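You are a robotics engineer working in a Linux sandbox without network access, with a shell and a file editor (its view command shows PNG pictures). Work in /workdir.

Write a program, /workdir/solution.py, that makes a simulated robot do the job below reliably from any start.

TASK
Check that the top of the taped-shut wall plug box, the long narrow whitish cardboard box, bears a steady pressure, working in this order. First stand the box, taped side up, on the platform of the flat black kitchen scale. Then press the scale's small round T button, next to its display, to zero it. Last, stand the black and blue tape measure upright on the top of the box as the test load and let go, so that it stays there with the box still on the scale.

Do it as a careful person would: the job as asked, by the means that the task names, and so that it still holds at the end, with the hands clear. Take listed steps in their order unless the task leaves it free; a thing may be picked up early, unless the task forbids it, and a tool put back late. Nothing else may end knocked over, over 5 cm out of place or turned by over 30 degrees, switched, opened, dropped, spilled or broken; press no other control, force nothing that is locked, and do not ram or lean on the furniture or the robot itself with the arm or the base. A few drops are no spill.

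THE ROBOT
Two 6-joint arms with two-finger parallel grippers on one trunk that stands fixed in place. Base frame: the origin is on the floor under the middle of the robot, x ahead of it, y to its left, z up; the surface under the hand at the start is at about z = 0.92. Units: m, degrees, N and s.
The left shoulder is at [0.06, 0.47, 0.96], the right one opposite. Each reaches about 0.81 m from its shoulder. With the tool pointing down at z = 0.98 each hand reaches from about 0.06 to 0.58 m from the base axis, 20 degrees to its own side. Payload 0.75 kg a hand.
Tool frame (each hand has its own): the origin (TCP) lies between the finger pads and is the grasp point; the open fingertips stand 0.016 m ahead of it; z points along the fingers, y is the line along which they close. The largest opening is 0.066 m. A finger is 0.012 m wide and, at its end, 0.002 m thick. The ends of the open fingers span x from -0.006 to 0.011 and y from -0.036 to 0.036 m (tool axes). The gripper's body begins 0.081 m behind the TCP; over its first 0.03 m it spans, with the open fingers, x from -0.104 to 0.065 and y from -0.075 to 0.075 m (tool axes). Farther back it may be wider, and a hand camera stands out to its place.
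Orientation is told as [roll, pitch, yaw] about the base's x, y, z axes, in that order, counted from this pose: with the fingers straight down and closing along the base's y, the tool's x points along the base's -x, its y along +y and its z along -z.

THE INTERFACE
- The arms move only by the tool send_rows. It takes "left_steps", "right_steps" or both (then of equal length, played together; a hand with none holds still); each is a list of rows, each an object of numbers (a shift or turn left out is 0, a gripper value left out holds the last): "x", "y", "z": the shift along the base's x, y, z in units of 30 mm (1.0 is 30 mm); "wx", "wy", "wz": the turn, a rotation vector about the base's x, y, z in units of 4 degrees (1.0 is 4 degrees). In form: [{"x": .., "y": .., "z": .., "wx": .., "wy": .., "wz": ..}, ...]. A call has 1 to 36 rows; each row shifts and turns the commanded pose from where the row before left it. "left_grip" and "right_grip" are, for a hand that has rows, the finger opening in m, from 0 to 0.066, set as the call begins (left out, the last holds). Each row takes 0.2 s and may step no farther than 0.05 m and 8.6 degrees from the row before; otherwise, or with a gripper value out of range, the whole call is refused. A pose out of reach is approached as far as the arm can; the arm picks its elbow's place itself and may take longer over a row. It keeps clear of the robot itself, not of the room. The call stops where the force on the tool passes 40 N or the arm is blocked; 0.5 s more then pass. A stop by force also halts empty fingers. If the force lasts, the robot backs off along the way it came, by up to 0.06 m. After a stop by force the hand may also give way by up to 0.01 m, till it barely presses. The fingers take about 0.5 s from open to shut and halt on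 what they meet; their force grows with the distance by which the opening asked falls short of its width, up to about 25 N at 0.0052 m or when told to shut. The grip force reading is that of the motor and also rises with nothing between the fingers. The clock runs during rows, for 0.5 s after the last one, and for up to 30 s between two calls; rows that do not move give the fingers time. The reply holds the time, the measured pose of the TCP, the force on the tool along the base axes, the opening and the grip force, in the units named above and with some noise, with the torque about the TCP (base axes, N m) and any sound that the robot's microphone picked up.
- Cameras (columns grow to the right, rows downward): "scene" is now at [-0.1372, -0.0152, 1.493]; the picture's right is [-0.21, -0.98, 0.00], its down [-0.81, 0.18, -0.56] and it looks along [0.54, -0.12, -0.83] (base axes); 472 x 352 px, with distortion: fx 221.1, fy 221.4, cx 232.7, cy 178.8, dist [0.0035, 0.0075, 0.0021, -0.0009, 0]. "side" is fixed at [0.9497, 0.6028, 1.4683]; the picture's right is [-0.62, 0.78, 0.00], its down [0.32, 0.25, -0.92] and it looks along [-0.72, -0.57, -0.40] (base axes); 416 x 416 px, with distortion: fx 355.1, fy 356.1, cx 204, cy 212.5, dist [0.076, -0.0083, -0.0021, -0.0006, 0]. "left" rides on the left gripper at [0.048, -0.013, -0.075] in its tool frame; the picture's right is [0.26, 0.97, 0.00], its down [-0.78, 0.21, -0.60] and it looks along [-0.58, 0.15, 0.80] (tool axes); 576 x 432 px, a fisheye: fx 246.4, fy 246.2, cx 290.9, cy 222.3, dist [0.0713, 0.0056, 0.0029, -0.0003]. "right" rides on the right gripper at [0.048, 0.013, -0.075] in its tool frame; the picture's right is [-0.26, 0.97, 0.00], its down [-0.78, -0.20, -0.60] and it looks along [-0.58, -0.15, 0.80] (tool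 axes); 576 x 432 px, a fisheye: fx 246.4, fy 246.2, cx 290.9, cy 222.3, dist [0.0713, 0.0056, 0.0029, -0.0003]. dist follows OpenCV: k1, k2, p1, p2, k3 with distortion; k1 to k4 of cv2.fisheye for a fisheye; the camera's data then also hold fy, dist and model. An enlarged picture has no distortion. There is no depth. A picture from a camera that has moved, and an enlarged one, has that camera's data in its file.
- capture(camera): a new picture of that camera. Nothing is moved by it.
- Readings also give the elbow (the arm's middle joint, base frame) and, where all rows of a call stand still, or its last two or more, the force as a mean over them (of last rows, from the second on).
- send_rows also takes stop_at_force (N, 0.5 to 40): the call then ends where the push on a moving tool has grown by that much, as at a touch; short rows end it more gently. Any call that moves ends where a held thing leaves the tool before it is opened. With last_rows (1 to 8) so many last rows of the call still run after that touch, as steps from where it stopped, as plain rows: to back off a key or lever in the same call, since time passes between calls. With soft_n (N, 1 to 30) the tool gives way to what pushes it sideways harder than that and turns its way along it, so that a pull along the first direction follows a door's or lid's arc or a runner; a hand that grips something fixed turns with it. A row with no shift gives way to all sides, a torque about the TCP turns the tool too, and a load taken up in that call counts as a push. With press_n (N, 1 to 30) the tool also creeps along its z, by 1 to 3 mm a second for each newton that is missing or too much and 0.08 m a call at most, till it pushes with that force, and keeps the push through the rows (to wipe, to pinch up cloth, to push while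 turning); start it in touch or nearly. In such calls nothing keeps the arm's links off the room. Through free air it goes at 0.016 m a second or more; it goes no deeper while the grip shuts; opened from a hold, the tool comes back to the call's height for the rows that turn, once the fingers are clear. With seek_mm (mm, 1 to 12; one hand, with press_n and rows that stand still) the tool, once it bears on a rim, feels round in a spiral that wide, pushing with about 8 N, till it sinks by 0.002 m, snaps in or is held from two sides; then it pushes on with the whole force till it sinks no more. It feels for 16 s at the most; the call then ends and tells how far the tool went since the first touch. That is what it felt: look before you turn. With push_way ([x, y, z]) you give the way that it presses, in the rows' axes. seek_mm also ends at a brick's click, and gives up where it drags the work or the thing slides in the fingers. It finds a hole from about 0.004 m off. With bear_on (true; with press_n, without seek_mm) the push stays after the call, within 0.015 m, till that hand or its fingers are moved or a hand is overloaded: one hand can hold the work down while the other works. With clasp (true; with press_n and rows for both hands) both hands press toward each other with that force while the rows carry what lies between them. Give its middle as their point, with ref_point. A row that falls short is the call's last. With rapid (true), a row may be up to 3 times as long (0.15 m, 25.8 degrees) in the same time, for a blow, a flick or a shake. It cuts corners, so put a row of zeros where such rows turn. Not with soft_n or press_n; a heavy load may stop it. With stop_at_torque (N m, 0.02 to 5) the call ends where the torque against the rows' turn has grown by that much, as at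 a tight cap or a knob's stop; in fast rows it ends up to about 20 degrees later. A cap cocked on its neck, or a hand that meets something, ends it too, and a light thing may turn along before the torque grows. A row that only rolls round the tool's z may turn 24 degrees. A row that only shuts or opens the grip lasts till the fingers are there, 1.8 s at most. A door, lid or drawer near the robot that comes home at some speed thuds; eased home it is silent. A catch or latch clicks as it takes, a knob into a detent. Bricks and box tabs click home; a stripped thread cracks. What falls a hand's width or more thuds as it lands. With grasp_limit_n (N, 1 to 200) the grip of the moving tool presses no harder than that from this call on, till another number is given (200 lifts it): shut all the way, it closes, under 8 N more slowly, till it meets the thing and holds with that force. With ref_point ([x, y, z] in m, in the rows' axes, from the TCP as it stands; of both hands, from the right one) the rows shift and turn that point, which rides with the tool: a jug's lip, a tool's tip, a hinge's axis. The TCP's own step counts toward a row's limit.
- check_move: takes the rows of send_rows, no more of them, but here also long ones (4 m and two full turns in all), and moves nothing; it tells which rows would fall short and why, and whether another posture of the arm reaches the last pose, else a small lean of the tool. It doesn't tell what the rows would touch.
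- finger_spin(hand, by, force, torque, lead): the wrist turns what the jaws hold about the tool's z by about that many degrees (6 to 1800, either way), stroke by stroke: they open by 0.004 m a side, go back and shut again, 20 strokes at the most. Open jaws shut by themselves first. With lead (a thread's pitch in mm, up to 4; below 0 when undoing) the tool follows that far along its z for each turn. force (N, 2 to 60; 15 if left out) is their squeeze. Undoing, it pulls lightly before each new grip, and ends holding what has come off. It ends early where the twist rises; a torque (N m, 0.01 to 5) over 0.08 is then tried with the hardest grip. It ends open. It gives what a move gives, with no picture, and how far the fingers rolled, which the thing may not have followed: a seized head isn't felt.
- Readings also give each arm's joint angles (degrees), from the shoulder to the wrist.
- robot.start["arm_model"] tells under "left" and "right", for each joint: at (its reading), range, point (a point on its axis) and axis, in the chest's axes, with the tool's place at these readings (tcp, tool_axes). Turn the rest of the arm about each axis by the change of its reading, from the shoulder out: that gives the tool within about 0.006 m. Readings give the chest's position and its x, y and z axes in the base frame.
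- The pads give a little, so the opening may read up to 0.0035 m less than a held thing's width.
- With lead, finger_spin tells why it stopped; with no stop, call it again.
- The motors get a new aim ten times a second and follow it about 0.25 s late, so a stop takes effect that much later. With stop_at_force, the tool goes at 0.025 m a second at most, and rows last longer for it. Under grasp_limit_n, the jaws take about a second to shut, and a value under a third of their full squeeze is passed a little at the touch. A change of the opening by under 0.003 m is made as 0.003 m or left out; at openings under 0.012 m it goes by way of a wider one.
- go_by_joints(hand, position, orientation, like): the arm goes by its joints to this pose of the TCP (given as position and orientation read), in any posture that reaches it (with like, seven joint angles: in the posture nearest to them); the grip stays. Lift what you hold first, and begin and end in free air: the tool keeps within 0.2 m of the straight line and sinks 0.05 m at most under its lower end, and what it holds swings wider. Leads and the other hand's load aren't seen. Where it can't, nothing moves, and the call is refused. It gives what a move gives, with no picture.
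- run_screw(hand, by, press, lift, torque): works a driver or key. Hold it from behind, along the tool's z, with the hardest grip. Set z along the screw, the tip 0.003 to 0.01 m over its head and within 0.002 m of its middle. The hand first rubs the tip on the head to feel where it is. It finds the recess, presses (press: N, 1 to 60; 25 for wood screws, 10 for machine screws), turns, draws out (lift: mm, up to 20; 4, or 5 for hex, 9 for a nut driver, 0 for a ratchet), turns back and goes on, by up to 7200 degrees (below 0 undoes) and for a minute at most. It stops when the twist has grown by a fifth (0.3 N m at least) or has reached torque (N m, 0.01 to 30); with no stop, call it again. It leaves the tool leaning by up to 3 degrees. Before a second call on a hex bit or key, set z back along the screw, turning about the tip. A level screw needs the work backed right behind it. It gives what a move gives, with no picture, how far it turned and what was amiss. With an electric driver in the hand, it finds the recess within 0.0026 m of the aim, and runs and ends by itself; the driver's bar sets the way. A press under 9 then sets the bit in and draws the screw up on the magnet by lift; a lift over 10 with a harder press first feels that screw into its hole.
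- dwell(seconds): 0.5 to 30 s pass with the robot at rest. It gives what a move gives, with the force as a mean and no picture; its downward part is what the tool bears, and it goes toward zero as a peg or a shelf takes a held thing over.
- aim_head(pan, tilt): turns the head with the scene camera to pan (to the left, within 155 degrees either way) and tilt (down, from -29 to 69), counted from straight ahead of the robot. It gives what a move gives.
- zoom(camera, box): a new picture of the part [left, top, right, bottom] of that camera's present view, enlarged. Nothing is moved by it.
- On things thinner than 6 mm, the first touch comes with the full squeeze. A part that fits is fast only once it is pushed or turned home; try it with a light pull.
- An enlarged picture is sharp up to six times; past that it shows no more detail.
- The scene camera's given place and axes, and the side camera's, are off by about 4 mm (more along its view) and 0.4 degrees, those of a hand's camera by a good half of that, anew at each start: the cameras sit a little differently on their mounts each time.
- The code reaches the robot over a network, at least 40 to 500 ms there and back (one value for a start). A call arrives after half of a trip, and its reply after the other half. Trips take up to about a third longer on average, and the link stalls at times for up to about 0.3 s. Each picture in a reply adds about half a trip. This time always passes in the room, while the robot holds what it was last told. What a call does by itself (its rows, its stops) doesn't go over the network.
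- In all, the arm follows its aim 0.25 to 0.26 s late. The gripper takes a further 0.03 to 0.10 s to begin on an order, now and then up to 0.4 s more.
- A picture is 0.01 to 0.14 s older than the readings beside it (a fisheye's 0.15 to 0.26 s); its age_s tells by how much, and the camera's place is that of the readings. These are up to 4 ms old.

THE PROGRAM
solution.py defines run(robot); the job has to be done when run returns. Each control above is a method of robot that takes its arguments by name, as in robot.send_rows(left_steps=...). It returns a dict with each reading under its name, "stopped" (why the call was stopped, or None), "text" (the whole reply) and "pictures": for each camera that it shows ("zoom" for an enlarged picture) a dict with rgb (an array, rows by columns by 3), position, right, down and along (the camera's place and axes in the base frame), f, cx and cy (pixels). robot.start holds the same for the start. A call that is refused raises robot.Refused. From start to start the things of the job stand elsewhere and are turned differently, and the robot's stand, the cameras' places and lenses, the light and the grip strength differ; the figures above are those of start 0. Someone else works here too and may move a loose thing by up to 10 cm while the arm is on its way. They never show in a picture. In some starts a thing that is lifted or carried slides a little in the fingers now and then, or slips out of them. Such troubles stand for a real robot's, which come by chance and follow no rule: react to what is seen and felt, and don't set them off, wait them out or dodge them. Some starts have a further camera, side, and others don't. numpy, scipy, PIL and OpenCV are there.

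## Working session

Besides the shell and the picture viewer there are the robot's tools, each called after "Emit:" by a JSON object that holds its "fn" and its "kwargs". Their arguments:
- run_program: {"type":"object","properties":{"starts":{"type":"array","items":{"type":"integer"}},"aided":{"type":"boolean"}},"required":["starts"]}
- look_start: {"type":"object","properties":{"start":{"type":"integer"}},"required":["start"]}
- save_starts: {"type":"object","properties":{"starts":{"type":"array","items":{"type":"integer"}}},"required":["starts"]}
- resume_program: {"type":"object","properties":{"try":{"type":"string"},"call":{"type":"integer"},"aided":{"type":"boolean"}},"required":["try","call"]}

Start 0 reads:
time: 0.0
left_position: [0.2998, 0.4698, 1.1582]
left_orientation: [0.1, 0.4, 0.0]
left_ft_force: [-0.2, 0.4, 0.0]
left_wrist_torque: [-0.02, -0.04, 0.0]
left_grip_width: 0.066
left_grasp_force: 0.1
left_joint angles: [0.1, -19.3, 0.0, 90.9, -0.1, 108.9, 0.0]
left_elbow: [0.017, 0.4701, 1.263]
right_position: [0.2783, -0.2197, 1.1594]
right_orientation: [-0.4, 0.3, 0.0]
right_ft_force: [-0.5, 0.3, 0.5]
right_wrist_torque: [-0.03, 0.07, 0.03]
right_grip_width: 0.066
right_grasp_force: 0.0
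right_joint angles: [48.9, -1.8, 0.0, 72.8, 0.0, 109.5, 48.8]
right_elbow: [0.0931, -0.4322, 1.2622]
chest position: [-0.0003, 0.0001, 0.9599]
chest axes: [[1.0, 0.0, 0.0], [0.0, 1.0, 0.0], [0.0, 0.0, 1.0]]
head pan, tilt: [-12.3, 56.2]
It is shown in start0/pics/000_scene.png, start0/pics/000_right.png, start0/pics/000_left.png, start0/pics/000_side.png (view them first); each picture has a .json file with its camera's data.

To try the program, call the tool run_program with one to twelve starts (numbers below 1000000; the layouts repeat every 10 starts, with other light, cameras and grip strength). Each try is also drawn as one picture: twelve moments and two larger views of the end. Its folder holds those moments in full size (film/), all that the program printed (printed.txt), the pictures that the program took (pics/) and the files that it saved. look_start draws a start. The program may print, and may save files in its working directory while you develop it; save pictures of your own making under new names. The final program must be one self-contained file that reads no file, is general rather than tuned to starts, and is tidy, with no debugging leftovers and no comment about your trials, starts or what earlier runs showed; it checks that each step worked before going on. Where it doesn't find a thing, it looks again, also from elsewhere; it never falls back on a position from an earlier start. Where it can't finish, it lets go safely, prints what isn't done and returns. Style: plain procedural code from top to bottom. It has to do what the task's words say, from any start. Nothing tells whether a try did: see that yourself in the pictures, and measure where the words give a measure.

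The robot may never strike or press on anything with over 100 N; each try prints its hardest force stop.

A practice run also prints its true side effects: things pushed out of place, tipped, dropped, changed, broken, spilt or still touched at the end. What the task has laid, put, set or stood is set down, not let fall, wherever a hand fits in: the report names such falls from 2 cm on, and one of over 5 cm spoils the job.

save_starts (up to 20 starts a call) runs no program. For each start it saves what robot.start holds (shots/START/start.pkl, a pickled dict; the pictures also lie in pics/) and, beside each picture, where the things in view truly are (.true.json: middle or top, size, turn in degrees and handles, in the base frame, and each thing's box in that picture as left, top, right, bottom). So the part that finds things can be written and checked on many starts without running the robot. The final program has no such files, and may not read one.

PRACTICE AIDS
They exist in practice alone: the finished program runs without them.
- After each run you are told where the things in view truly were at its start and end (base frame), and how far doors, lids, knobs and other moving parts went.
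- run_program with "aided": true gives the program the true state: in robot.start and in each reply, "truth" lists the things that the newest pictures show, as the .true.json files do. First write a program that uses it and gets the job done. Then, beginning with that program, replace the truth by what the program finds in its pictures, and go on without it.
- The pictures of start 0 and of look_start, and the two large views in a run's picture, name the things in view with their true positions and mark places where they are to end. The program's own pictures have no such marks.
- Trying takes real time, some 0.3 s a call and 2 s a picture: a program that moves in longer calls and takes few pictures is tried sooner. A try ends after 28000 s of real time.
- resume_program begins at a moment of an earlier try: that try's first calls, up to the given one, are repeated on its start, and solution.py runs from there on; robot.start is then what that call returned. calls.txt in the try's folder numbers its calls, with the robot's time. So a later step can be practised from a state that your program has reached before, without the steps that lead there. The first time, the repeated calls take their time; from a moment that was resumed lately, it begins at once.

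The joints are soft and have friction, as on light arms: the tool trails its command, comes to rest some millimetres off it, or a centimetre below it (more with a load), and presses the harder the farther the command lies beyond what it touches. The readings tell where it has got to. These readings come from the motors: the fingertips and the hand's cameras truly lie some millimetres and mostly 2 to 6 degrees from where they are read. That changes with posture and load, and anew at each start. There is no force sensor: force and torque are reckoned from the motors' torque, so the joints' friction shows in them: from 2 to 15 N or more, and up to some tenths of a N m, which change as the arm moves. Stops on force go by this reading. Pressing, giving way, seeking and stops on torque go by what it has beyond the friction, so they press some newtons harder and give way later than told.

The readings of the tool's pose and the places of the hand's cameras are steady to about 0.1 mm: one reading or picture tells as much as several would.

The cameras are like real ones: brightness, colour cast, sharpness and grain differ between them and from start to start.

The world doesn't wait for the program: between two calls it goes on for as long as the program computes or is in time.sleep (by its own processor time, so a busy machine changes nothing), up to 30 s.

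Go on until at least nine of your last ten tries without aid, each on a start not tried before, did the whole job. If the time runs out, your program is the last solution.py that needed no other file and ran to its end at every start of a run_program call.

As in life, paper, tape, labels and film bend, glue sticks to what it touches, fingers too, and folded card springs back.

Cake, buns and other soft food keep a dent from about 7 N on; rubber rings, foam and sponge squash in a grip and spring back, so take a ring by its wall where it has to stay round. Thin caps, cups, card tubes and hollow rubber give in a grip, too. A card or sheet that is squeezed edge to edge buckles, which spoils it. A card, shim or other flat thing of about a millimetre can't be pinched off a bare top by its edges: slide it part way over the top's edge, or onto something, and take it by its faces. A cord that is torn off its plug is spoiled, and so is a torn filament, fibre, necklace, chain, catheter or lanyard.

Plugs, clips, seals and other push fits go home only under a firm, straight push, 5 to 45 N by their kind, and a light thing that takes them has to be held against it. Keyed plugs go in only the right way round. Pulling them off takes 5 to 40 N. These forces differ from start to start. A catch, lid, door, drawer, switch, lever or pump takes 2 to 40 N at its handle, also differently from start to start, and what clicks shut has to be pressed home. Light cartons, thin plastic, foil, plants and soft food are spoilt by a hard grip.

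```bash
cd /workdir; ls -laR . | head -50; cat start0/pics/*.json; nproc; free -g; python3 -c "import cv2, scipy, numpy; print(cv2.__version__, scipy.__version__, numpy.__version__)"; pip list 2>/dev/null
```

```text
.:
total 16
drwxr-xr-x  4 agent agent 4096 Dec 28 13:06 .
drwxr-xr-x 22 root  root  4096 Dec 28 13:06 ..
drwxr-xr-x  2 agent agent 4096 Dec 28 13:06 pics
drwxr-xr-x  3 agent agent 4096 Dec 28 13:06 start0

./pics:
total 8
drwxr-xr-x 2 agent agent 4096 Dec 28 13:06 .
drwxr-xr-x 4 agent agent 4096 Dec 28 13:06 ..

./start0:
total 12
drwxr-xr-x 3 agent agent 4096 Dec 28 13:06 .
drwxr-xr-x 4 agent agent 4096 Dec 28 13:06 ..
drwxr-xr-x 2 agent agent 4096 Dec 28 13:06 pics

./start0/pics:
total 1256
drwxr-xr-x 2 agent agent   4096 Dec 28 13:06 .
drwxr-xr-x 3 agent agent   4096 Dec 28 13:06 ..
-rw-r--r-- 1 agent agent    273 Jan  1  1970 000_left.json
-rw-r--r-- 1 agent agent 332105 Jan  1  1970 000_left.png
-rw-r--r-- 1 agent agent    277 Jan  1  1970 000_right.json
-rw-r--r-- 1 agent agent 396806 Jan  1  1970 000_right.png
-rw-r--r-- 1 agent agent    278 Jan  1  1970 000_scene.json
-rw-r--r-- 1 agent agent 234194 Jan  1  1970 000_scene.png
-rw-r--r-- 1 agent agent    273 Jan  1  1970 000_side.json
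-rw-r--r-- 1 agent agent 289278 Jan  1  1970 000_side.png
{"position": [0.2534, 0.458, 1.2329], "right": [-0.2564, 0.9665, 0.0022], "down": [0.7806, 0.2058, 0.5903], "along": [0.5701, 0.1531, -0.8072], "f": 246.4, "cx": 290.9, "cy": 222.3, "fy": 246.2, "dist": [0.0713, 0.0056, 0.0029, -0.0003], "model": "fisheye", "age_s": 0.216}{"position": [0.2319, -0.2071, 1.2355], "right": [0.2561, 0.9666, -0.0101], "down": [0.7798, -0.2004, 0.5931], "along": [0.5712, -0.1597, -0.8051], "f": 246.4, "cx": 290.9, "cy": 222.3, "fy": 246.2, "dist": [0.0713, 0.0056, 0.0029, -0.0003], "model": "fisheye", "age_s": 0.244}{"position": [-0.1372, -0.0152, 1.493], "right": [-0.2124, -0.9772, 0.0], "down": [-0.8122, 0.1766, -0.5559], "along": [0.5433, -0.1181, -0.8312], "f": 221.1, "cx": 232.7, "cy": 178.8, "fy": 221.4, "dist": [0.0035, 0.0075, 0.0021, -0.0009, 0], "model": "radial", "age_s": 0.033}{"position": [0.9497, 0.6028, 1.4683], "right": [-0.62, 0.7846, 0.0], "down": [0.315, 0.249, -0.9159], "along": [-0.7185, -0.5679, -0.4015], "f": 355.1, "cx": 204.0, "cy": 212.5, "fy": 356.1, "dist": [0.076, -0.0083, -0.0021, -0.0006, 0], "model": "radial", "age_s": 0.082}2
               total        used        free      shared  buff/cache   available
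Mem:               3           0           3           0           0           3
Swap:              0           0           0
4.12.0 1.16.1 2.3.5
```

View /workdir/start0/pics/000_scene.png

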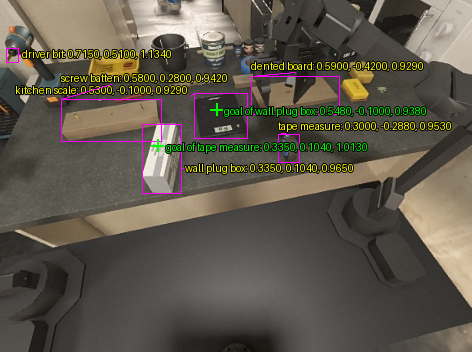

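View /workdir/start0/pics/000_right.png

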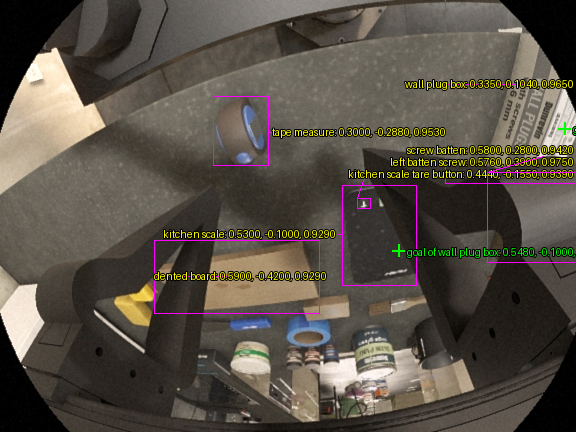

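View /workdir/start0/pics/000_left.png

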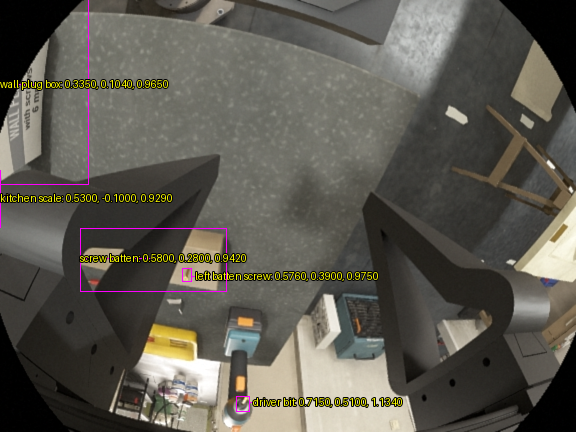

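View /workdir/start0/pics/000_side.png

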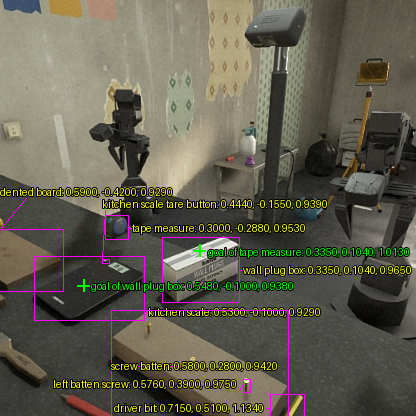

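Emit:
{"fn": "save_starts", "kwargs": {"starts": [0,1,2,3,4,5,6,7,8,9,10,11,12,13,14,15,16,17,18,19]}}

```text
shots/0: start.pkl, pics/000_scene.true.json, pics/000_right.true.json, pics/000_left.true.json, pics/000_side.true.json
shots/1: start.pkl, pics/000_scene.true.json, pics/000_right.true.json, pics/000_left.true.json, pics/000_side.true.json
shots/2: start.pkl, pics/000_scene.true.json, pics/000_right.true.json, pics/000_left.true.json, pics/000_side.true.json
shots/3: start.pkl, pics/000_scene.true.json, pics/000_right.true.json, pics/000_left.true.json, pics/000_side.true.json
shots/4: start.pkl, pics/000_scene.true.json, pics/000_right.true.json, pics/000_left.true.json, pics/000_side.true.json
shots/5: start.pkl, pics/000_scene.true.json, pics/000_right.true.json, pics/000_left.true.json, pics/000_side.true.json
shots/6: start.pkl, pics/000_scene.true.json, pics/000_right.true.json, pics/000_left.true.json, pics/000_side.true.json
shots/7: start.pkl, pics/000_scene.true.json, pics/000_right.true.json, pics/000_left.true.json, pics/000_side.true.json
shots/8: start.pkl, pics/000_scene.true.json, pics/000_right.true.json, pics/000_left.true.json, pics/000_side.true.json
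shots/9: start.pkl, pics/000_scene.true.json, pics/000_right.true.json, pics/000_left.true.json, pics/000_side.true.json
shots/10: start.pkl, pics/000_scene.true.json, pics/000_right.true.json, pics/000_left.true.json, pics/000_side.true.json
shots/11: start.pkl, pics/000_scene.true.json, pics/000_right.true.json, pics/000_left.true.json, pics/000_side.true.json
shots/12: start.pkl, pics/000_scene.true.json, pics/000_right.true.json, pics/000_left.true.json, pics/000_side.true.json
shots/13: start.pkl, pics/000_scene.true.json, pics/000_right.true.json, pics/000_left.true.json, pics/000_side.true.json
shots/14: start.pkl, pics/000_scene.true.json, pics/000_right.true.json, pics/000_left.true.json, pics/000_side.true.json
shots/15: start.pkl, pics/000_scene.true.json, pics/000_right.true.json, pics/000_left.true.json, pics/000_side.true.json
shots/16: start.pkl, pics/000_scene.true.json, pics/000_right.true.json, pics/000_left.true.json, pics/000_side.true.json
shots/17: start.pkl, pics/000_scene.true.json, pics/000_right.true.json, pics/000_left.true.json, pics/000_side.true.json
shots/18: start.pkl, pics/000_scene.true.json, pics/000_right.true.json, pics/000_left.true.json, pics/000_side.true.json
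shots/19: start.pkl, pics/000_scene.true.json, pics/000_right.true.json, pics/000_left.true.json, pics/000_side.true.json
```

```bash
cd /workdir; ls -R shots/0; cat shots/0/pics/000_scene.true.json; echo; cat shots/0/pics/000_right.true.json; echo; python3 -c "
import pickle, numpy as np
s=pickle.load(open('shots/0/start.pkl','rb'))
for k,v in s.items():
    if k=='pictures':
        for c,p in v.items():
            print(c,{a:(b if a!='rgb' else b.shape) for a,b in p.items()})
    else: print(k,':',v)
"
```

```text
shots/0:
pics
start.pkl

shots/0/pics:
000_left.json
000_left.png
000_left.true.json
000_right.json
000_right.png
000_right.true.json
000_scene.json
000_scene.png
000_scene.true.json
000_side.json
000_side.png
000_side.true.json
{"time_s": 0.0, "things": [{"name": "wall plug box", "centre": [0.335, 0.104, 0.965], "size": [0.2, 0.06, 0.09], "yaw": 167.0, "tilt": 0, "foot_top_z": [0.92, 1.01], "box": [142, 124, 181, 193]}, {"name": "kitchen scale pan", "top": [0.548, -0.1, 0.938], "size": [0.146, 0.14], "yaw": -90.0}, {"name": "kitchen scale tare button", "centre": [0.444, -0.155, 0.939], "handles": [[0.444, -0.155, 0.941]], "moves": "slides", "axis": [0.0, 0.0, -1.0], "now": -0.0, "shut_open": [0.0, 0.002]}, {"name": "tape measure", "centre": [0.3, -0.288, 0.953], "size": [0.072, 0.032, 0.067], "yaw": 4.0, "tilt": 1, "foot_top_z": [0.92, 0.987], "box": [278, 134, 299, 162]}, {"name": "left batten screw", "centre": [0.576, 0.39, 0.975], "moves": "slides", "axis": [0.0, 0.0, -1.0], "now": 0.0, "shut_open": [0.0, 0.022]}, {"name": "kitchen scale", "centre": [0.53, -0.1, 0.929], "size": [0.17, 0.22, 0.018], "yaw": -90.0, "tilt": 0, "foot_top_z": [0.92, 0.938], "box": [194, 93, 247, 138]}, {"name": "screw batten", "centre": [0.58, 0.28, 0.942], "size": [0.32, 0.1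, 0.044], "yaw": -88.0, "tilt": 0, "foot_top_z": [0.92, 0.964], "box": [61, 99, 161, 141]}, {"name": "driver bit", "centre": [0.715, 0.51, 1.134], "moves": "turns", "axis": [-1.0, 0.0, 0.0], "pivot": [0.79, 0.51, 1.134], "now": 0.0, "shut_open": [0.0, 360.0], "box": [6, 48, 18, 62]}, {"name": "dented board", "centre": [0.59, -0.42, 0.929], "size": [0.32, 0.15, 0.018], "yaw": -89.0, "tilt": 0, "foot_top_z": [0.92, 0.938], "box": [251, 76, 339, 114]}]}
{"time_s": 0.0, "things": [{"name": "wall plug box", "centre": [0.335, 0.104, 0.965], "size": [0.2, 0.06, 0.09], "yaw": 167.0, "tilt": 0, "foot_top_z": [0.92, 1.01], "box": [445, -11, 599, 183]}, {"name": "kitchen scale pan", "top": [0.548, -0.1, 0.938], "size": [0.146, 0.14], "yaw": -90.0}, {"name": "kitchen scale tare button", "centre": [0.444, -0.155, 0.939], "handles": [[0.444, -0.155, 0.941]], "moves": "slides", "axis": [0.0, 0.0, -1.0], "now": -0.0, "shut_open": [0.0, 0.002], "box": [357, 198, 370, 208]}, {"name": "tape measure", "centre": [0.3, -0.288, 0.953], "size": [0.072, 0.032, 0.067], "yaw": 4.0, "tilt": 1, "foot_top_z": [0.92, 0.987], "box": [213, 96, 268, 165]}, {"name": "left batten screw", "centre": [0.576, 0.39, 0.975], "moves": "slides", "axis": [0.0, 0.0, -1.0], "now": 0.0, "shut_open": [0.0, 0.022], "box": [597, 219, 600, 224]}, {"name": "kitchen scale", "centre": [0.53, -0.1, 0.929], "size": [0.17, 0.22, 0.018], "yaw": -90.0, "tilt": 0, "foot_top_z": [0.92, 0.938], "box": [342, 185, 416, 285]}, {"name": "screw batten", "centre": [0.58, 0.28, 0.942], "size": [0.32, 0.1, 0.044], "yaw": -88.0, "tilt": 0, "foot_top_z": [0.92, 0.964], "box": [487, 172, 599, 262]}, {"name": "driver bit", "centre": [0.715, 0.51, 1.134], "moves": "turns", "axis": [-1.0, 0.0, 0.0], "pivot": [0.79, 0.51, 1.134], "now": 0.0, "shut_open":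 [0.0, 360.0]}, {"name": "dented board", "centre": [0.59, -0.42, 0.929], "size": [0.32, 0.15, 0.018], "yaw": -89.0, "tilt": 0, "foot_top_z": [0.92, 0.938], "box": [154, 240, 319, 313]}]}
stopped : None
text : time: 0.0
left_position: [0.2998, 0.4698, 1.1582]
left_orientation: [0.1, 0.4, 0.0]
left_ft_force: [-0.2, 0.4, 0.0]
left_wrist_torque: [-0.02, -0.04, 0.0]
left_grip_width: 0.066
left_grasp_force: 0.1
left_joint angles: [0.1, -19.3, 0.0, 90.9, -0.1, 108.9, 0.0]
left_elbow: [0.017, 0.4701, 1.263]
right_position: [0.2783, -0.2197, 1.1594]
right_orientation: [-0.4, 0.3, 0.0]
right_ft_force: [-0.5, 0.3, 0.5]
right_wrist_torque: [-0.03, 0.07, 0.03]
right_grip_width: 0.066
right_grasp_force: 0.0
right_joint angles: [48.9, -1.8, 0.0, 72.8, 0.0, 109.5, 48.8]
right_elbow: [0.0931, -0.4322, 1.2622]
chest position: [-0.0003, 0.0001, 0.9599]
chest axes: [[1.0, 0.0, 0.0], [0.0, 1.0, 0.0], [0.0, 0.0, 1.0]]
head pan, tilt: [-12.3, 56.2]
time : 0.0
left_position : [0.2998, 0.4698, 1.1582]
left_orientation : [0.1, 0.4, 0.0]
left_ft_force : [-0.2, 0.4, 0.0]
left_wrist_torque : [-0.02, -0.04, 0.0]
left_grip_width : 0.066
left_grasp_force : 0.1
left_joint angles : [0.1, -19.3, 0.0, 90.9, -0.1, 108.9, 0.0]
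left_elbow : [0.017, 0.4701, 1.263]
right_position : [0.2783, -0.2197, 1.1594]
right_orientation : [-0.4, 0.3, 0.0]
right_ft_force : [-0.5, 0.3, 0.5]
right_wrist_torque : [-0.03, 0.07, 0.03]
right_grip_width : 0.066
right_grasp_force : 0.0
right_joint angles : [48.9, -1.8, 0.0, 72.8, 0.0, 109.5, 48.8]
right_elbow : [0.0931, -0.4322, 1.2622]
chest position : [-0.0003, 0.0001, 0.9599]
chest axes : [[1.0, 0.0, 0.0], [0.0, 1.0, 0.0], [0.0, 0.0, 1.0]]
head pan, tilt : [-12.3, 56.2]
scene {'position': array([-0.1372, -0.0152,  1.493 ]), 'right': array([-0.2124, -0.9772,  0.    ]), 'down': array([-0.8122,  0.1766, -0.5559]), 'along': array([ 0.5433, -0.1181, -0.8312]), 'f': 221.1, 'cx': 232.7, 'cy': 178.8, 'fy': 221.4, 'dist': array([ 0.0035,  0.0075,  0.0021, -0.0009,  0.    ]), 'model': 'radial', 'age_s': 0.033, 'rgb': (352, 472, 3)}
right {'position': array([ 0.2319, -0.2071,  1.2355]), 'right': array([ 0.2561,  0.9666, -0.0101]), 'down': array([ 0.7798, -0.2004,  0.5931]), 'along': array([ 0.5712, -0.1597, -0.8051]), 'f': 246.4, 'cx': 290.9, 'cy': 222.3, 'fy': 246.2, 'dist': array([ 0.0713,  0.0056,  0.0029, -0.0003]), 'model': 'fisheye', 'age_s': 0.244, 'rgb': (432, 576, 3)}
left {'position': array([0.2534, 0.458 , 1.2329]), 'right': array([-0.2564,  0.9665,  0.0022]), 'down': array([0.7806, 0.2058, 0.5903]), 'along': array([ 0.5701,  0.1531, -0.8072]), 'f': 246.4, 'cx': 290.9, 'cy': 222.3, 'fy': 246.2, 'dist': array([ 0.0713,  0.0056,  0.0029, -0.0003]), 'model': 'fisheye', 'age_s': 0.216, 'rgb': (432, 576, 3)}
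side {'position': array([0.9497, 0.6028, 1.4683]), 'right': array([-0.62  ,  0.7846,  0.    ]), 'down': array([ 0.315 ,  0.249 , -0.9159]), 'along': array([-0.7185, -0.5679, -0.4015]), 'f': 355.1, 'cx': 204.0, 'cy': 212.5, 'fy': 356.1, 'dist': array([ 0.076 , -0.0083, -0.0021, -0.0006,  0.    ]), 'model': 'radial', 'age_s': 0.082, 'rgb': (416, 416, 3)}
arm_model : {'left': {'at': [0.08, -19.35, 0.0, 90.88, -0.08, 108.92, 0.04], 'range': [[-175.0, 175.0], [-104.0, 70.0], [0.0, 0.0], [2.0, 178.0], [-175.0, 175.0], [-105.0, 126.0], [-175.0, 175.0]], 'point': [[0.06, 0.47, -0.0481], [0.06, 0.47, 0.0], [0.06, 0.47, 0.0], [0.0168, 0.4701, 0.3028], [0.2065, 0.4698, 0.3662], [0.3013, 0.4697, 0.3978], [0.3005, 0.4698, 0.2931]], 'axis': [[0.0, 0.0, -1.0], [0.0013, 1.0, 0.0], [0.0, 0.0, 0.0], [0.0013, 1.0, 0.0], [-0.9485, 0.0013, -0.3169], [0.0009, 1.0, 0.0013], [0.0078, -0.0013, 1.0]], 'slides': [False, False, False, False, False, False, False], 'tcp': [0.2998, 0.4699, 0.1981], 'tool_axes': [[-1.0, -0.0006, 0.007], [-0.0006, 1.0, 0.0013], [-0.007, 0.0013, -1.0]]}, 'right': {'at': [48.9, -1.77, 0.0, 72.82, 0.01, 109.52, 48.84], 'range': [[-175.0, 175.0], [-104.0, 70.0], [0.0, 0.0], [2.0, 178.0], [-175.0, 175.0], [-105.0, 126.0], [-175.0, 175.0]], 'point': [[0.06, -0.47, -0.048], [0.06, -0.47, 0.0], [0.06, -0.47, 0.0], [0.093, -0.4321, 0.3017], [0.2174, -0.2896, 0.3666], [0.2796, -0.2183, 0.3991], [0.2789, -0.2191, 0.2944]], 'axis': [[0.0, 0.0, 1.0], [-0.7536, 0.6574, 0.0], [0.0, 0.0, 0.0], [-0.7536, 0.6574, 0.0], [0.6217, 0.7127, 0.3247], [-0.7536, 0.6573, 0.0002], [-0.0067, -0.0074, -1.0]], 'slides': [False, False, False, False, False, False, False], 'tcp': [0.2783, -0.2198, 0.1994], 'tool_axes': [[-1.0, -0.0003, 0.0059], [-0.0004, 1.0, -0.0074], [-0.0059, -0.0074, -1.0]]}}
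```

```bash
cd /workdir; cat > dump.py <<'E'
import json,pickle,glob,numpy as np,cv2,sys
for s in range(20):
    st=pickle.load(open(f'shots/{s}/start.pkl','rb'))
    th={}
    for f in glob.glob(f'shots/{s}/pics/*.true.json'):
        for t in json.load(open(f))['things']: th[t['name']]=t
    print('== start',s,list(st['pictures']), 'L',st['left_position'],'R',st['right_position'],st['head pan, tilt'], st['pictures']['scene']['rgb'].shape, st['pictures']['scene']['f'],st['pictures']['scene']['position'], st['chest position'])
    for n,t in th.items():
        if s<10 or n in('wall plug box','tape measure','kitchen scale'):
            print('   ',n,t.get('centre',t.get('top')),t.get('size'),t.get('yaw'),t.get('tilt'),t.get('foot_top_z'))
E
python3 dump.py
```

```text
== start 0 ['scene', 'right', 'left', 'side'] L [0.2998, 0.4698, 1.1582] R [0.2783, -0.2197, 1.1594] [-12.3, 56.2] (352, 472, 3) 221.1 [-0.1372 -0.0152  1.493 ] [-0.0003, 0.0001, 0.9599]
    wall plug box [0.335, 0.104, 0.965] [0.2, 0.06, 0.09] 167.0 0 [0.92, 1.01]
    kitchen scale pan [0.548, -0.1, 0.938] [0.146, 0.14] -90.0 None None
    kitchen scale tare button [0.444, -0.155, 0.939] None None None None
    tape measure [0.3, -0.288, 0.953] [0.072, 0.032, 0.067] 4.0 1 [0.92, 0.987]
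    left batten screw [0.576, 0.39, 0.975] None None None None
    kitchen scale [0.53, -0.1, 0.929] [0.17, 0.22, 0.018] -90.0 0 [0.92, 0.938]
    screw batten [0.58, 0.28, 0.942] [0.32, 0.1, 0.044] -88.0 0 [0.92, 0.964]
    driver bit [0.715, 0.51, 1.134] None None None None
    dented board [0.59, -0.42, 0.929] [0.32, 0.15, 0.018] -89.0 0 [0.92, 0.938]
== start 1 ['scene', 'right', 'left', 'side'] L [0.2946, 0.197, 1.1592] R [0.2738, -0.0965, 1.1589] [11.3, 43.2] (352, 472, 3) 213.7 [-0.1249  0.0164  1.5108] [-0.0001, 0.0001, 0.9601]
    wall plug box [0.379, 0.318, 0.965] [0.2, 0.06, 0.09] -15.0 0 [0.92, 1.01]
    kitchen scale pan [0.548, 0.0, 0.938] [0.146, 0.14] -90.0 None None
    kitchen scale tare button [0.444, -0.055, 0.939] None None None None
    tape measure [0.419, -0.259, 0.953] [0.072, 0.032, 0.067] 104.0 1 [0.92, 0.987]
    right batten screw [0.584, 0.27, 0.975] None None None None
    kitchen scale [0.53, 0.0, 0.929] [0.17, 0.22, 0.018] -90.0 0 [0.92, 0.938]
    screw batten [0.58, 0.38, 0.942] [0.32, 0.1, 0.044] -88.0 0 [0.92, 0.964]
== start 2 ['scene', 'right', 'left', 'side'] L [0.281, 0.2164, 1.1595] R [0.2773, -0.087, 1.1587] [14.8, 51.7] (352, 472, 3) 219.8 [-0.1334  0.0195  1.4989] [0.0002, 0.0001, 0.9599]
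    wall plug box [0.324, 0.254, 0.965] [0.2, 0.06, 0.09] 26.0 0 [0.92, 1.01]
    kitchen scale pan [0.548, 0.0, 0.938] [0.146, 0.14] -90.0 None None
    kitchen scale tare button [0.444, -0.055, 0.939] None None None None
    tape measure [0.352, -0.126, 0.953] [0.072, 0.032, 0.067] 39.0 1 [0.92, 0.987]
    kitchen scale [0.53, 0.0, 0.929] [0.17, 0.22, 0.018] -90.0 0 [0.92, 0.938]
    right batten screw [0.584, 0.27, 0.975] None None None None
    middle batten screw [0.58, 0.38, 0.953] None None None None
    screw batten [0.58, 0.38, 0.942] [0.32, 0.1, 0.044] -88.0 0 [0.92, 0.964]
== start 3 ['scene', 'right', 'left', 'side'] L [0.272, 0.102, 1.1585] R [0.2746, -0.094, 1.1581] [-1.8, 51.9] (352, 472, 3) 230.6 [-0.1311 -0.0024  1.4986] [-0.0001, 0.0001, 0.9601]
    wall plug box [0.449, 0.148, 0.965] [0.2, 0.06, 0.09] -5.0 0 [0.92, 1.01]
    kitchen scale pan [0.548, 0.0, 0.938] [0.146, 0.14] -90.0 None None
    kitchen scale tare button [0.444, -0.055, 0.939] None None None None
    tape measure [0.325, -0.235, 0.953] [0.072, 0.032, 0.067] -38.0 1 [0.92, 0.987]
    kitchen scale [0.53, 0.0, 0.929] [0.17, 0.22, 0.018] -90.0 0 [0.92, 0.938]
    right batten screw [0.584, 0.27, 0.975] None None None None
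== start 4 ['scene', 'right', 'left', 'side'] L [0.3032, 0.1848, 1.1589] R [0.2791, -0.0815, 1.1583] [-0.3, 48.8] (352, 472, 3) 225.4 [-1.2800e-01 -4.0000e-04  1.5028e+00] [0.0, 0.0001, 0.9601]
    wall plug box [0.301, 0.195, 0.965] [0.2, 0.06, 0.09] -56.0 0 [0.92, 1.01]
    kitchen scale pan [0.548, 0.0, 0.938] [0.146, 0.14] -90.0 None None
    kitchen scale tare button [0.444, -0.055, 0.939] None None None None
    tape measure [0.307, -0.214, 0.953] [0.072, 0.032, 0.067] 178.0 1 [0.92, 0.987]
    kitchen scale [0.53, 0.0, 0.929] [0.17, 0.22, 0.018] -90.0 0 [0.92, 0.938]
    right batten screw [0.584, 0.27, 0.975] None None None None
    screw batten [0.58, 0.38, 0.942] [0.32, 0.1, 0.044] -88.0 0 [0.92, 0.964]
== start 5 ['scene', 'right', 'left', 'side'] L [0.278, 0.2207, 1.1874] R [0.3001, -0.4695, 1.158] [9.8, 39.3] (352, 472, 3) 196.3 [-0.1218  0.0146  1.5166] [-0.0, -0.0, 0.96]
    wall plug box [0.295, 0.211, 0.965] [0.2, 0.06, 0.09] -118.0 0 [0.92, 1.01]
    kitchen scale pan [0.548, 0.1, 0.938] [0.146, 0.14] -90.0 None None
    kitchen scale tare button [0.444, 0.045, 0.939] None None None None
    tape measure [0.332, -0.11, 0.953] [0.072, 0.032, 0.067] 178.0 1 [0.92, 0.987]
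    sanding block [0.55, -0.47, 0.936] [0.11, 0.066, 0.032] -5.0 0 [0.92, 0.952]
    kitchen scale [0.53, 0.1, 0.929] [0.17, 0.22, 0.018] -90.0 0 [0.92, 0.938]
    microwave timer dial [0.577, -0.74, 1.017] None None None None
    decorator sponge [0.65, -0.55, 0.94] None None None None
    dented board [0.59, -0.22, 0.929] [0.32, 0.15, 0.018] -89.0 0 [0.92, 0.938]
== start 6 ['scene', 'right', 'left', 'side'] L [0.3067, 0.1784, 1.159] R [0.3003, -0.47, 1.1582] [18.3, 52.9] (352, 472, 3) 192.7 [-0.1358  0.0236  1.4973] [-0.0001, -0.0, 0.96]
    wall plug box [0.496, 0.339, 0.965] [0.2, 0.06, 0.09] -96.0 0 [0.92, 1.01]
    kitchen scale pan [0.598, 0.05, 0.938] [0.146, 0.14] -90.0 None None
    kitchen scale tare button [0.494, -0.005, 0.939] None None None None
    tape measure [0.415, -0.211, 0.953] [0.072, 0.032, 0.067] -7.0 1 [0.92, 0.987]
    sanding block [0.6, -0.52, 0.936] [0.11, 0.066, 0.032] -5.0 0 [0.92, 0.952]
    kitchen scale [0.58, 0.05, 0.929] [0.17, 0.22, 0.018] -90.0 0 [0.92, 0.938]
    right batten screw [0.634, 0.32, 0.975] None None None None
== start 7 ['scene', 'right', 'left', 'side'] L [0.2551, 0.1389, 1.1596] R [0.3008, -0.4703, 1.1581] [2.5, 43.9] (352, 472, 3) 244.5 [-0.124   0.0036  1.5098] [0.0002, 0.0001, 0.96]
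    wall plug box [0.333, 0.248, 0.965] [0.2, 0.06, 0.09] 109.0 0 [0.92, 1.01]
    kitchen scale pan [0.548, 0.0, 0.938] [0.146, 0.14] -90.0 None None
    kitchen scale tare button [0.444, -0.055, 0.939] None None None None
    tape measure [0.434, -0.291, 0.953] [0.072, 0.032, 0.067] -55.0 1 [0.92, 0.987]
    sanding block [0.55, -0.57, 0.936] [0.11, 0.066, 0.032] -5.0 0 [0.92, 0.952]
    kitchen scale [0.53, 0.0, 0.929] [0.17, 0.22, 0.018] -90.0 0 [0.92, 0.938]
    dented board [0.59, -0.32, 0.929] [0.32, 0.15, 0.018] -89.0 0 [0.92, 0.938]
    right batten screw [0.584, 0.27, 0.975] None None None None
== start 8 ['scene', 'right', 'left', 'side'] L [0.2781, 0.084, 1.1584] R [0.2977, -0.1922, 1.1594] [1.0, 40.6] (352, 472, 3) 221.3 [-1.2150e-01  1.5000e-03  1.5146e+00] [-0.0, 0.0001, 0.9601]
    wall plug box [0.377, 0.143, 0.965] [0.2, 0.06, 0.09] -178.0 0 [0.92, 1.01]
    kitchen scale pan [0.548, -0.1, 0.938] [0.146, 0.14] -90.0 None None
    kitchen scale tare button [0.444, -0.155, 0.939] None None None None
    tape measure [0.439, -0.293, 0.953] [0.072, 0.032, 0.067] -122.0 1 [0.92, 0.987]
    kitchen scale [0.53, -0.1, 0.929] [0.17, 0.22, 0.018] -90.0 0 [0.92, 0.938]
    right batten screw [0.584, 0.17, 0.975] None None None None
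    screw batten [0.58, 0.28, 0.942] [0.32, 0.1, 0.044] -88.0 0 [0.92, 0.964]
    dented board [0.59, -0.42, 0.929] [0.32, 0.15, 0.018] -89.0 0 [0.92, 0.938]
== start 9 ['scene', 'right', 'left', 'side'] L [0.2626, 0.124, 1.1591] R [0.2651, -0.1174, 1.1588] [5.1, 45.1] (352, 472, 3) 202.4 [-0.1253  0.0073  1.508 ] [0.0, 0.0, 0.9601]
    wall plug box [0.303, 0.226, 0.965] [0.2, 0.06, 0.09] -109.0 0 [0.92, 1.01]
    kitchen scale pan [0.548, 0.0, 0.938] [0.146, 0.14] -90.0 None None
    kitchen scale tare button [0.444, -0.055, 0.939] None None None None
    tape measure [0.358, -0.282, 0.953] [0.072, 0.032, 0.067] -40.0 1 [0.92, 0.987]
    kitchen scale [0.53, 0.0, 0.929] [0.17, 0.22, 0.018] -90.0 0 [0.92, 0.938]
== start 10 ['scene', 'right', 'left', 'side'] L [0.3, 0.4697, 1.1582] R [0.258, -0.1328, 1.1588] [5.3, 40.3] (352, 472, 3) 182.2 [-0.1216  0.0079  1.5151] [0.0003, 0.0002, 0.96]
    wall plug box [0.335, 0.104, 0.965] [0.2, 0.06, 0.09] 167.0 0 [0.92, 1.01]
    tape measure [0.3, -0.288, 0.953] [0.072, 0.032, 0.067] 4.0 1 [0.92, 0.987]
    kitchen scale [0.53, -0.1, 0.929] [0.17, 0.22, 0.018] -90.0 0 [0.92, 0.938]
== start 11 ['scene', 'right', 'left', 'side'] L [0.303, 0.1841, 1.1591] R [0.3004, -0.4702, 1.1583] [9.9, 41.0] (352, 472, 3) 202.6 [-0.123   0.0146  1.5141] [0.0, -0.0002, 0.9599]
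    wall plug box [0.379, 0.318, 0.965] [0.2, 0.06, 0.09] -15.0 0 [0.92, 1.01]
    tape measure [0.419, -0.259, 0.953] [0.072, 0.032, 0.067] 104.0 1 [0.92, 0.987]
    kitchen scale [0.53, 0.0, 0.929] [0.17, 0.22, 0.018] -90.0 0 [0.92, 0.938]
== start 12 ['scene', 'right', 'left', 'side'] L [0.2911, 0.2024, 1.1594] R [0.3007, -0.4703, 1.1587] [14.9, 56.0] (352, 472, 3) 232.9 [-0.1377  0.0185  1.4934] [0.0001, -0.0003, 0.9602]
    wall plug box [0.324, 0.254, 0.965] [0.2, 0.06, 0.09] 26.0 0 [0.92, 1.01]
    tape measure [0.352, -0.126, 0.953] [0.072, 0.032, 0.067] 39.0 1 [0.92, 0.987]
    kitchen scale [0.53, 0.0, 0.929] [0.17, 0.22, 0.018] -90.0 0 [0.92, 0.938]
== start 13 ['scene', 'right', 'left', 'side'] L [0.269, 0.1093, 1.1583] R [0.2779, -0.0844, 1.1578] [-5.9, 52.0] (352, 472, 3) 237.7 [-0.1315 -0.0077  1.4985] [-0.0001, 0.0, 0.9599]
    wall plug box [0.449, 0.148, 0.965] [0.2, 0.06, 0.09] -5.0 0 [0.92, 1.01]
    tape measure [0.325, -0.235, 0.953] [0.072, 0.032, 0.067] -38.0 1 [0.92, 0.987]
    kitchen scale [0.53, 0.0, 0.929] [0.17, 0.22, 0.018] -90.0 0 [0.92, 0.938]
== start 14 ['scene', 'right', 'left', 'side'] L [0.3039, 0.1829, 1.1587] R [0.2664, -0.1148, 1.1583] [3.7, 53.4] (352, 472, 3) 214.5 [-0.1327  0.0048  1.4966] [0.0001, -0.0, 0.9603]
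    wall plug box [0.301, 0.195, 0.965] [0.2, 0.06, 0.09] -56.0 0 [0.92, 1.01]
    tape measure [0.307, -0.214, 0.953] [0.072, 0.032, 0.067] 178.0 1 [0.92, 0.987]
    kitchen scale [0.53, 0.0, 0.929] [0.17, 0.22, 0.018] -90.0 0 [0.92, 0.938]
== start 15 ['scene', 'right', 'left', 'side'] L [0.3043, 0.183, 1.1586] R [0.3002, -0.4693, 1.1582] [8.1, 48.2] (352, 472, 3) 188.2 [-0.1284  0.0112  1.5036] [-0.0001, -0.0001, 0.9602]
    wall plug box [0.295, 0.211, 0.965] [0.2, 0.06, 0.09] -118.0 0 [0.92, 1.01]
    tape measure [0.332, -0.11, 0.953] [0.072, 0.032, 0.067] 178.0 1 [0.92, 0.987]
    kitchen scale [0.53, 0.1, 0.929] [0.17, 0.22, 0.018] -90.0 0 [0.92, 0.938]
== start 16 ['scene', 'right', 'left', 'side'] L [0.2912, 0.2027, 1.1816] R [0.3001, -0.4699, 1.1583] [8.8, 42.8] (352, 472, 3) 202.4 [-0.124   0.0128  1.5114] [0.0002, 0.0, 0.9601]
    wall plug box [0.496, 0.339, 0.965] [0.2, 0.06, 0.09] -96.0 0 [0.92, 1.01]
    tape measure [0.415, -0.211, 0.953] [0.072, 0.032, 0.067] -7.0 1 [0.92, 0.987]
    kitchen scale [0.58, 0.05, 0.929] [0.17, 0.22, 0.018] -90.0 0 [0.92, 0.938]
== start 17 ['scene', 'right', 'left', 'side'] L [0.3072, 0.177, 1.1802] R [0.2706, -0.1059, 1.1583] [6.3, 47.8] (352, 472, 3) 247.7 [-0.1277  0.0087  1.5041] [-0.0001, 0.0, 0.96]
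    wall plug box [0.333, 0.248, 0.965] [0.2, 0.06, 0.09] 109.0 0 [0.92, 1.01]
    tape measure [0.434, -0.291, 0.953] [0.072, 0.032, 0.067] -55.0 1 [0.92, 0.987]
    kitchen scale [0.53, 0.0, 0.929] [0.17, 0.22, 0.018] -90.0 0 [0.92, 0.938]
== start 18 ['scene', 'right', 'left', 'side'] L [0.3006, 0.4704, 1.1579] R [0.3049, -0.1817, 1.1591] [0.5, 37.6] (352, 472, 3) 220.2 [-1.1940e-01  7.0000e-04  1.5192e+00] [-0.0, 0.0001, 0.96]
    wall plug box [0.377, 0.143, 0.965] [0.2, 0.06, 0.09] -178.0 0 [0.92, 1.01]
    tape measure [0.439, -0.293, 0.953] [0.072, 0.032, 0.067] -122.0 1 [0.92, 0.987]
    kitchen scale [0.53, -0.1, 0.929] [0.17, 0.22, 0.018] -90.0 0 [0.92, 0.938]
== start 19 ['scene', 'right', 'left', 'side'] L [0.2632, 0.123, 1.1588] R [0.2694, -0.1076, 1.1583] [-3.1, 41.4] (352, 472, 3) 186.0 [-0.1221 -0.0046  1.5135] [-0.0, -0.0, 0.96]
    wall plug box [0.303, 0.226, 0.965] [0.2, 0.06, 0.09] -109.0 0 [0.92, 1.01]
    tape measure [0.358, -0.282, 0.953] [0.072, 0.032, 0.067] -40.0 1 [0.92, 0.987]
    kitchen scale [0.53, 0.0, 0.929] [0.17, 0.22, 0.018] -90.0 0 [0.92, 0.938]
```

```bash
cd /workdir; mkdir -p v; python3 -c "
import pickle,cv2,numpy as np
for k in range(2):
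  ims=[]
  for s in range(k*6,k*6+6):
    st=pickle.load(open(f'shots/{s}/start.pkl','rb'))
    im=cv2.resize(st['pictures']['scene']['rgb'][:,:,::-1],(708,528),interpolation=cv2.INTER_CUBIC)
    cv2.putText(im,str(s),(10,30),0,1,(0,255,0),2)
    ims.append(im)
  cv2.imwrite(f'v/scenes{k}.png',np.vstack([np.hstack(ims[i:i+2]) for i in (0,2,4)]))
"
```

```text
(no output)
```

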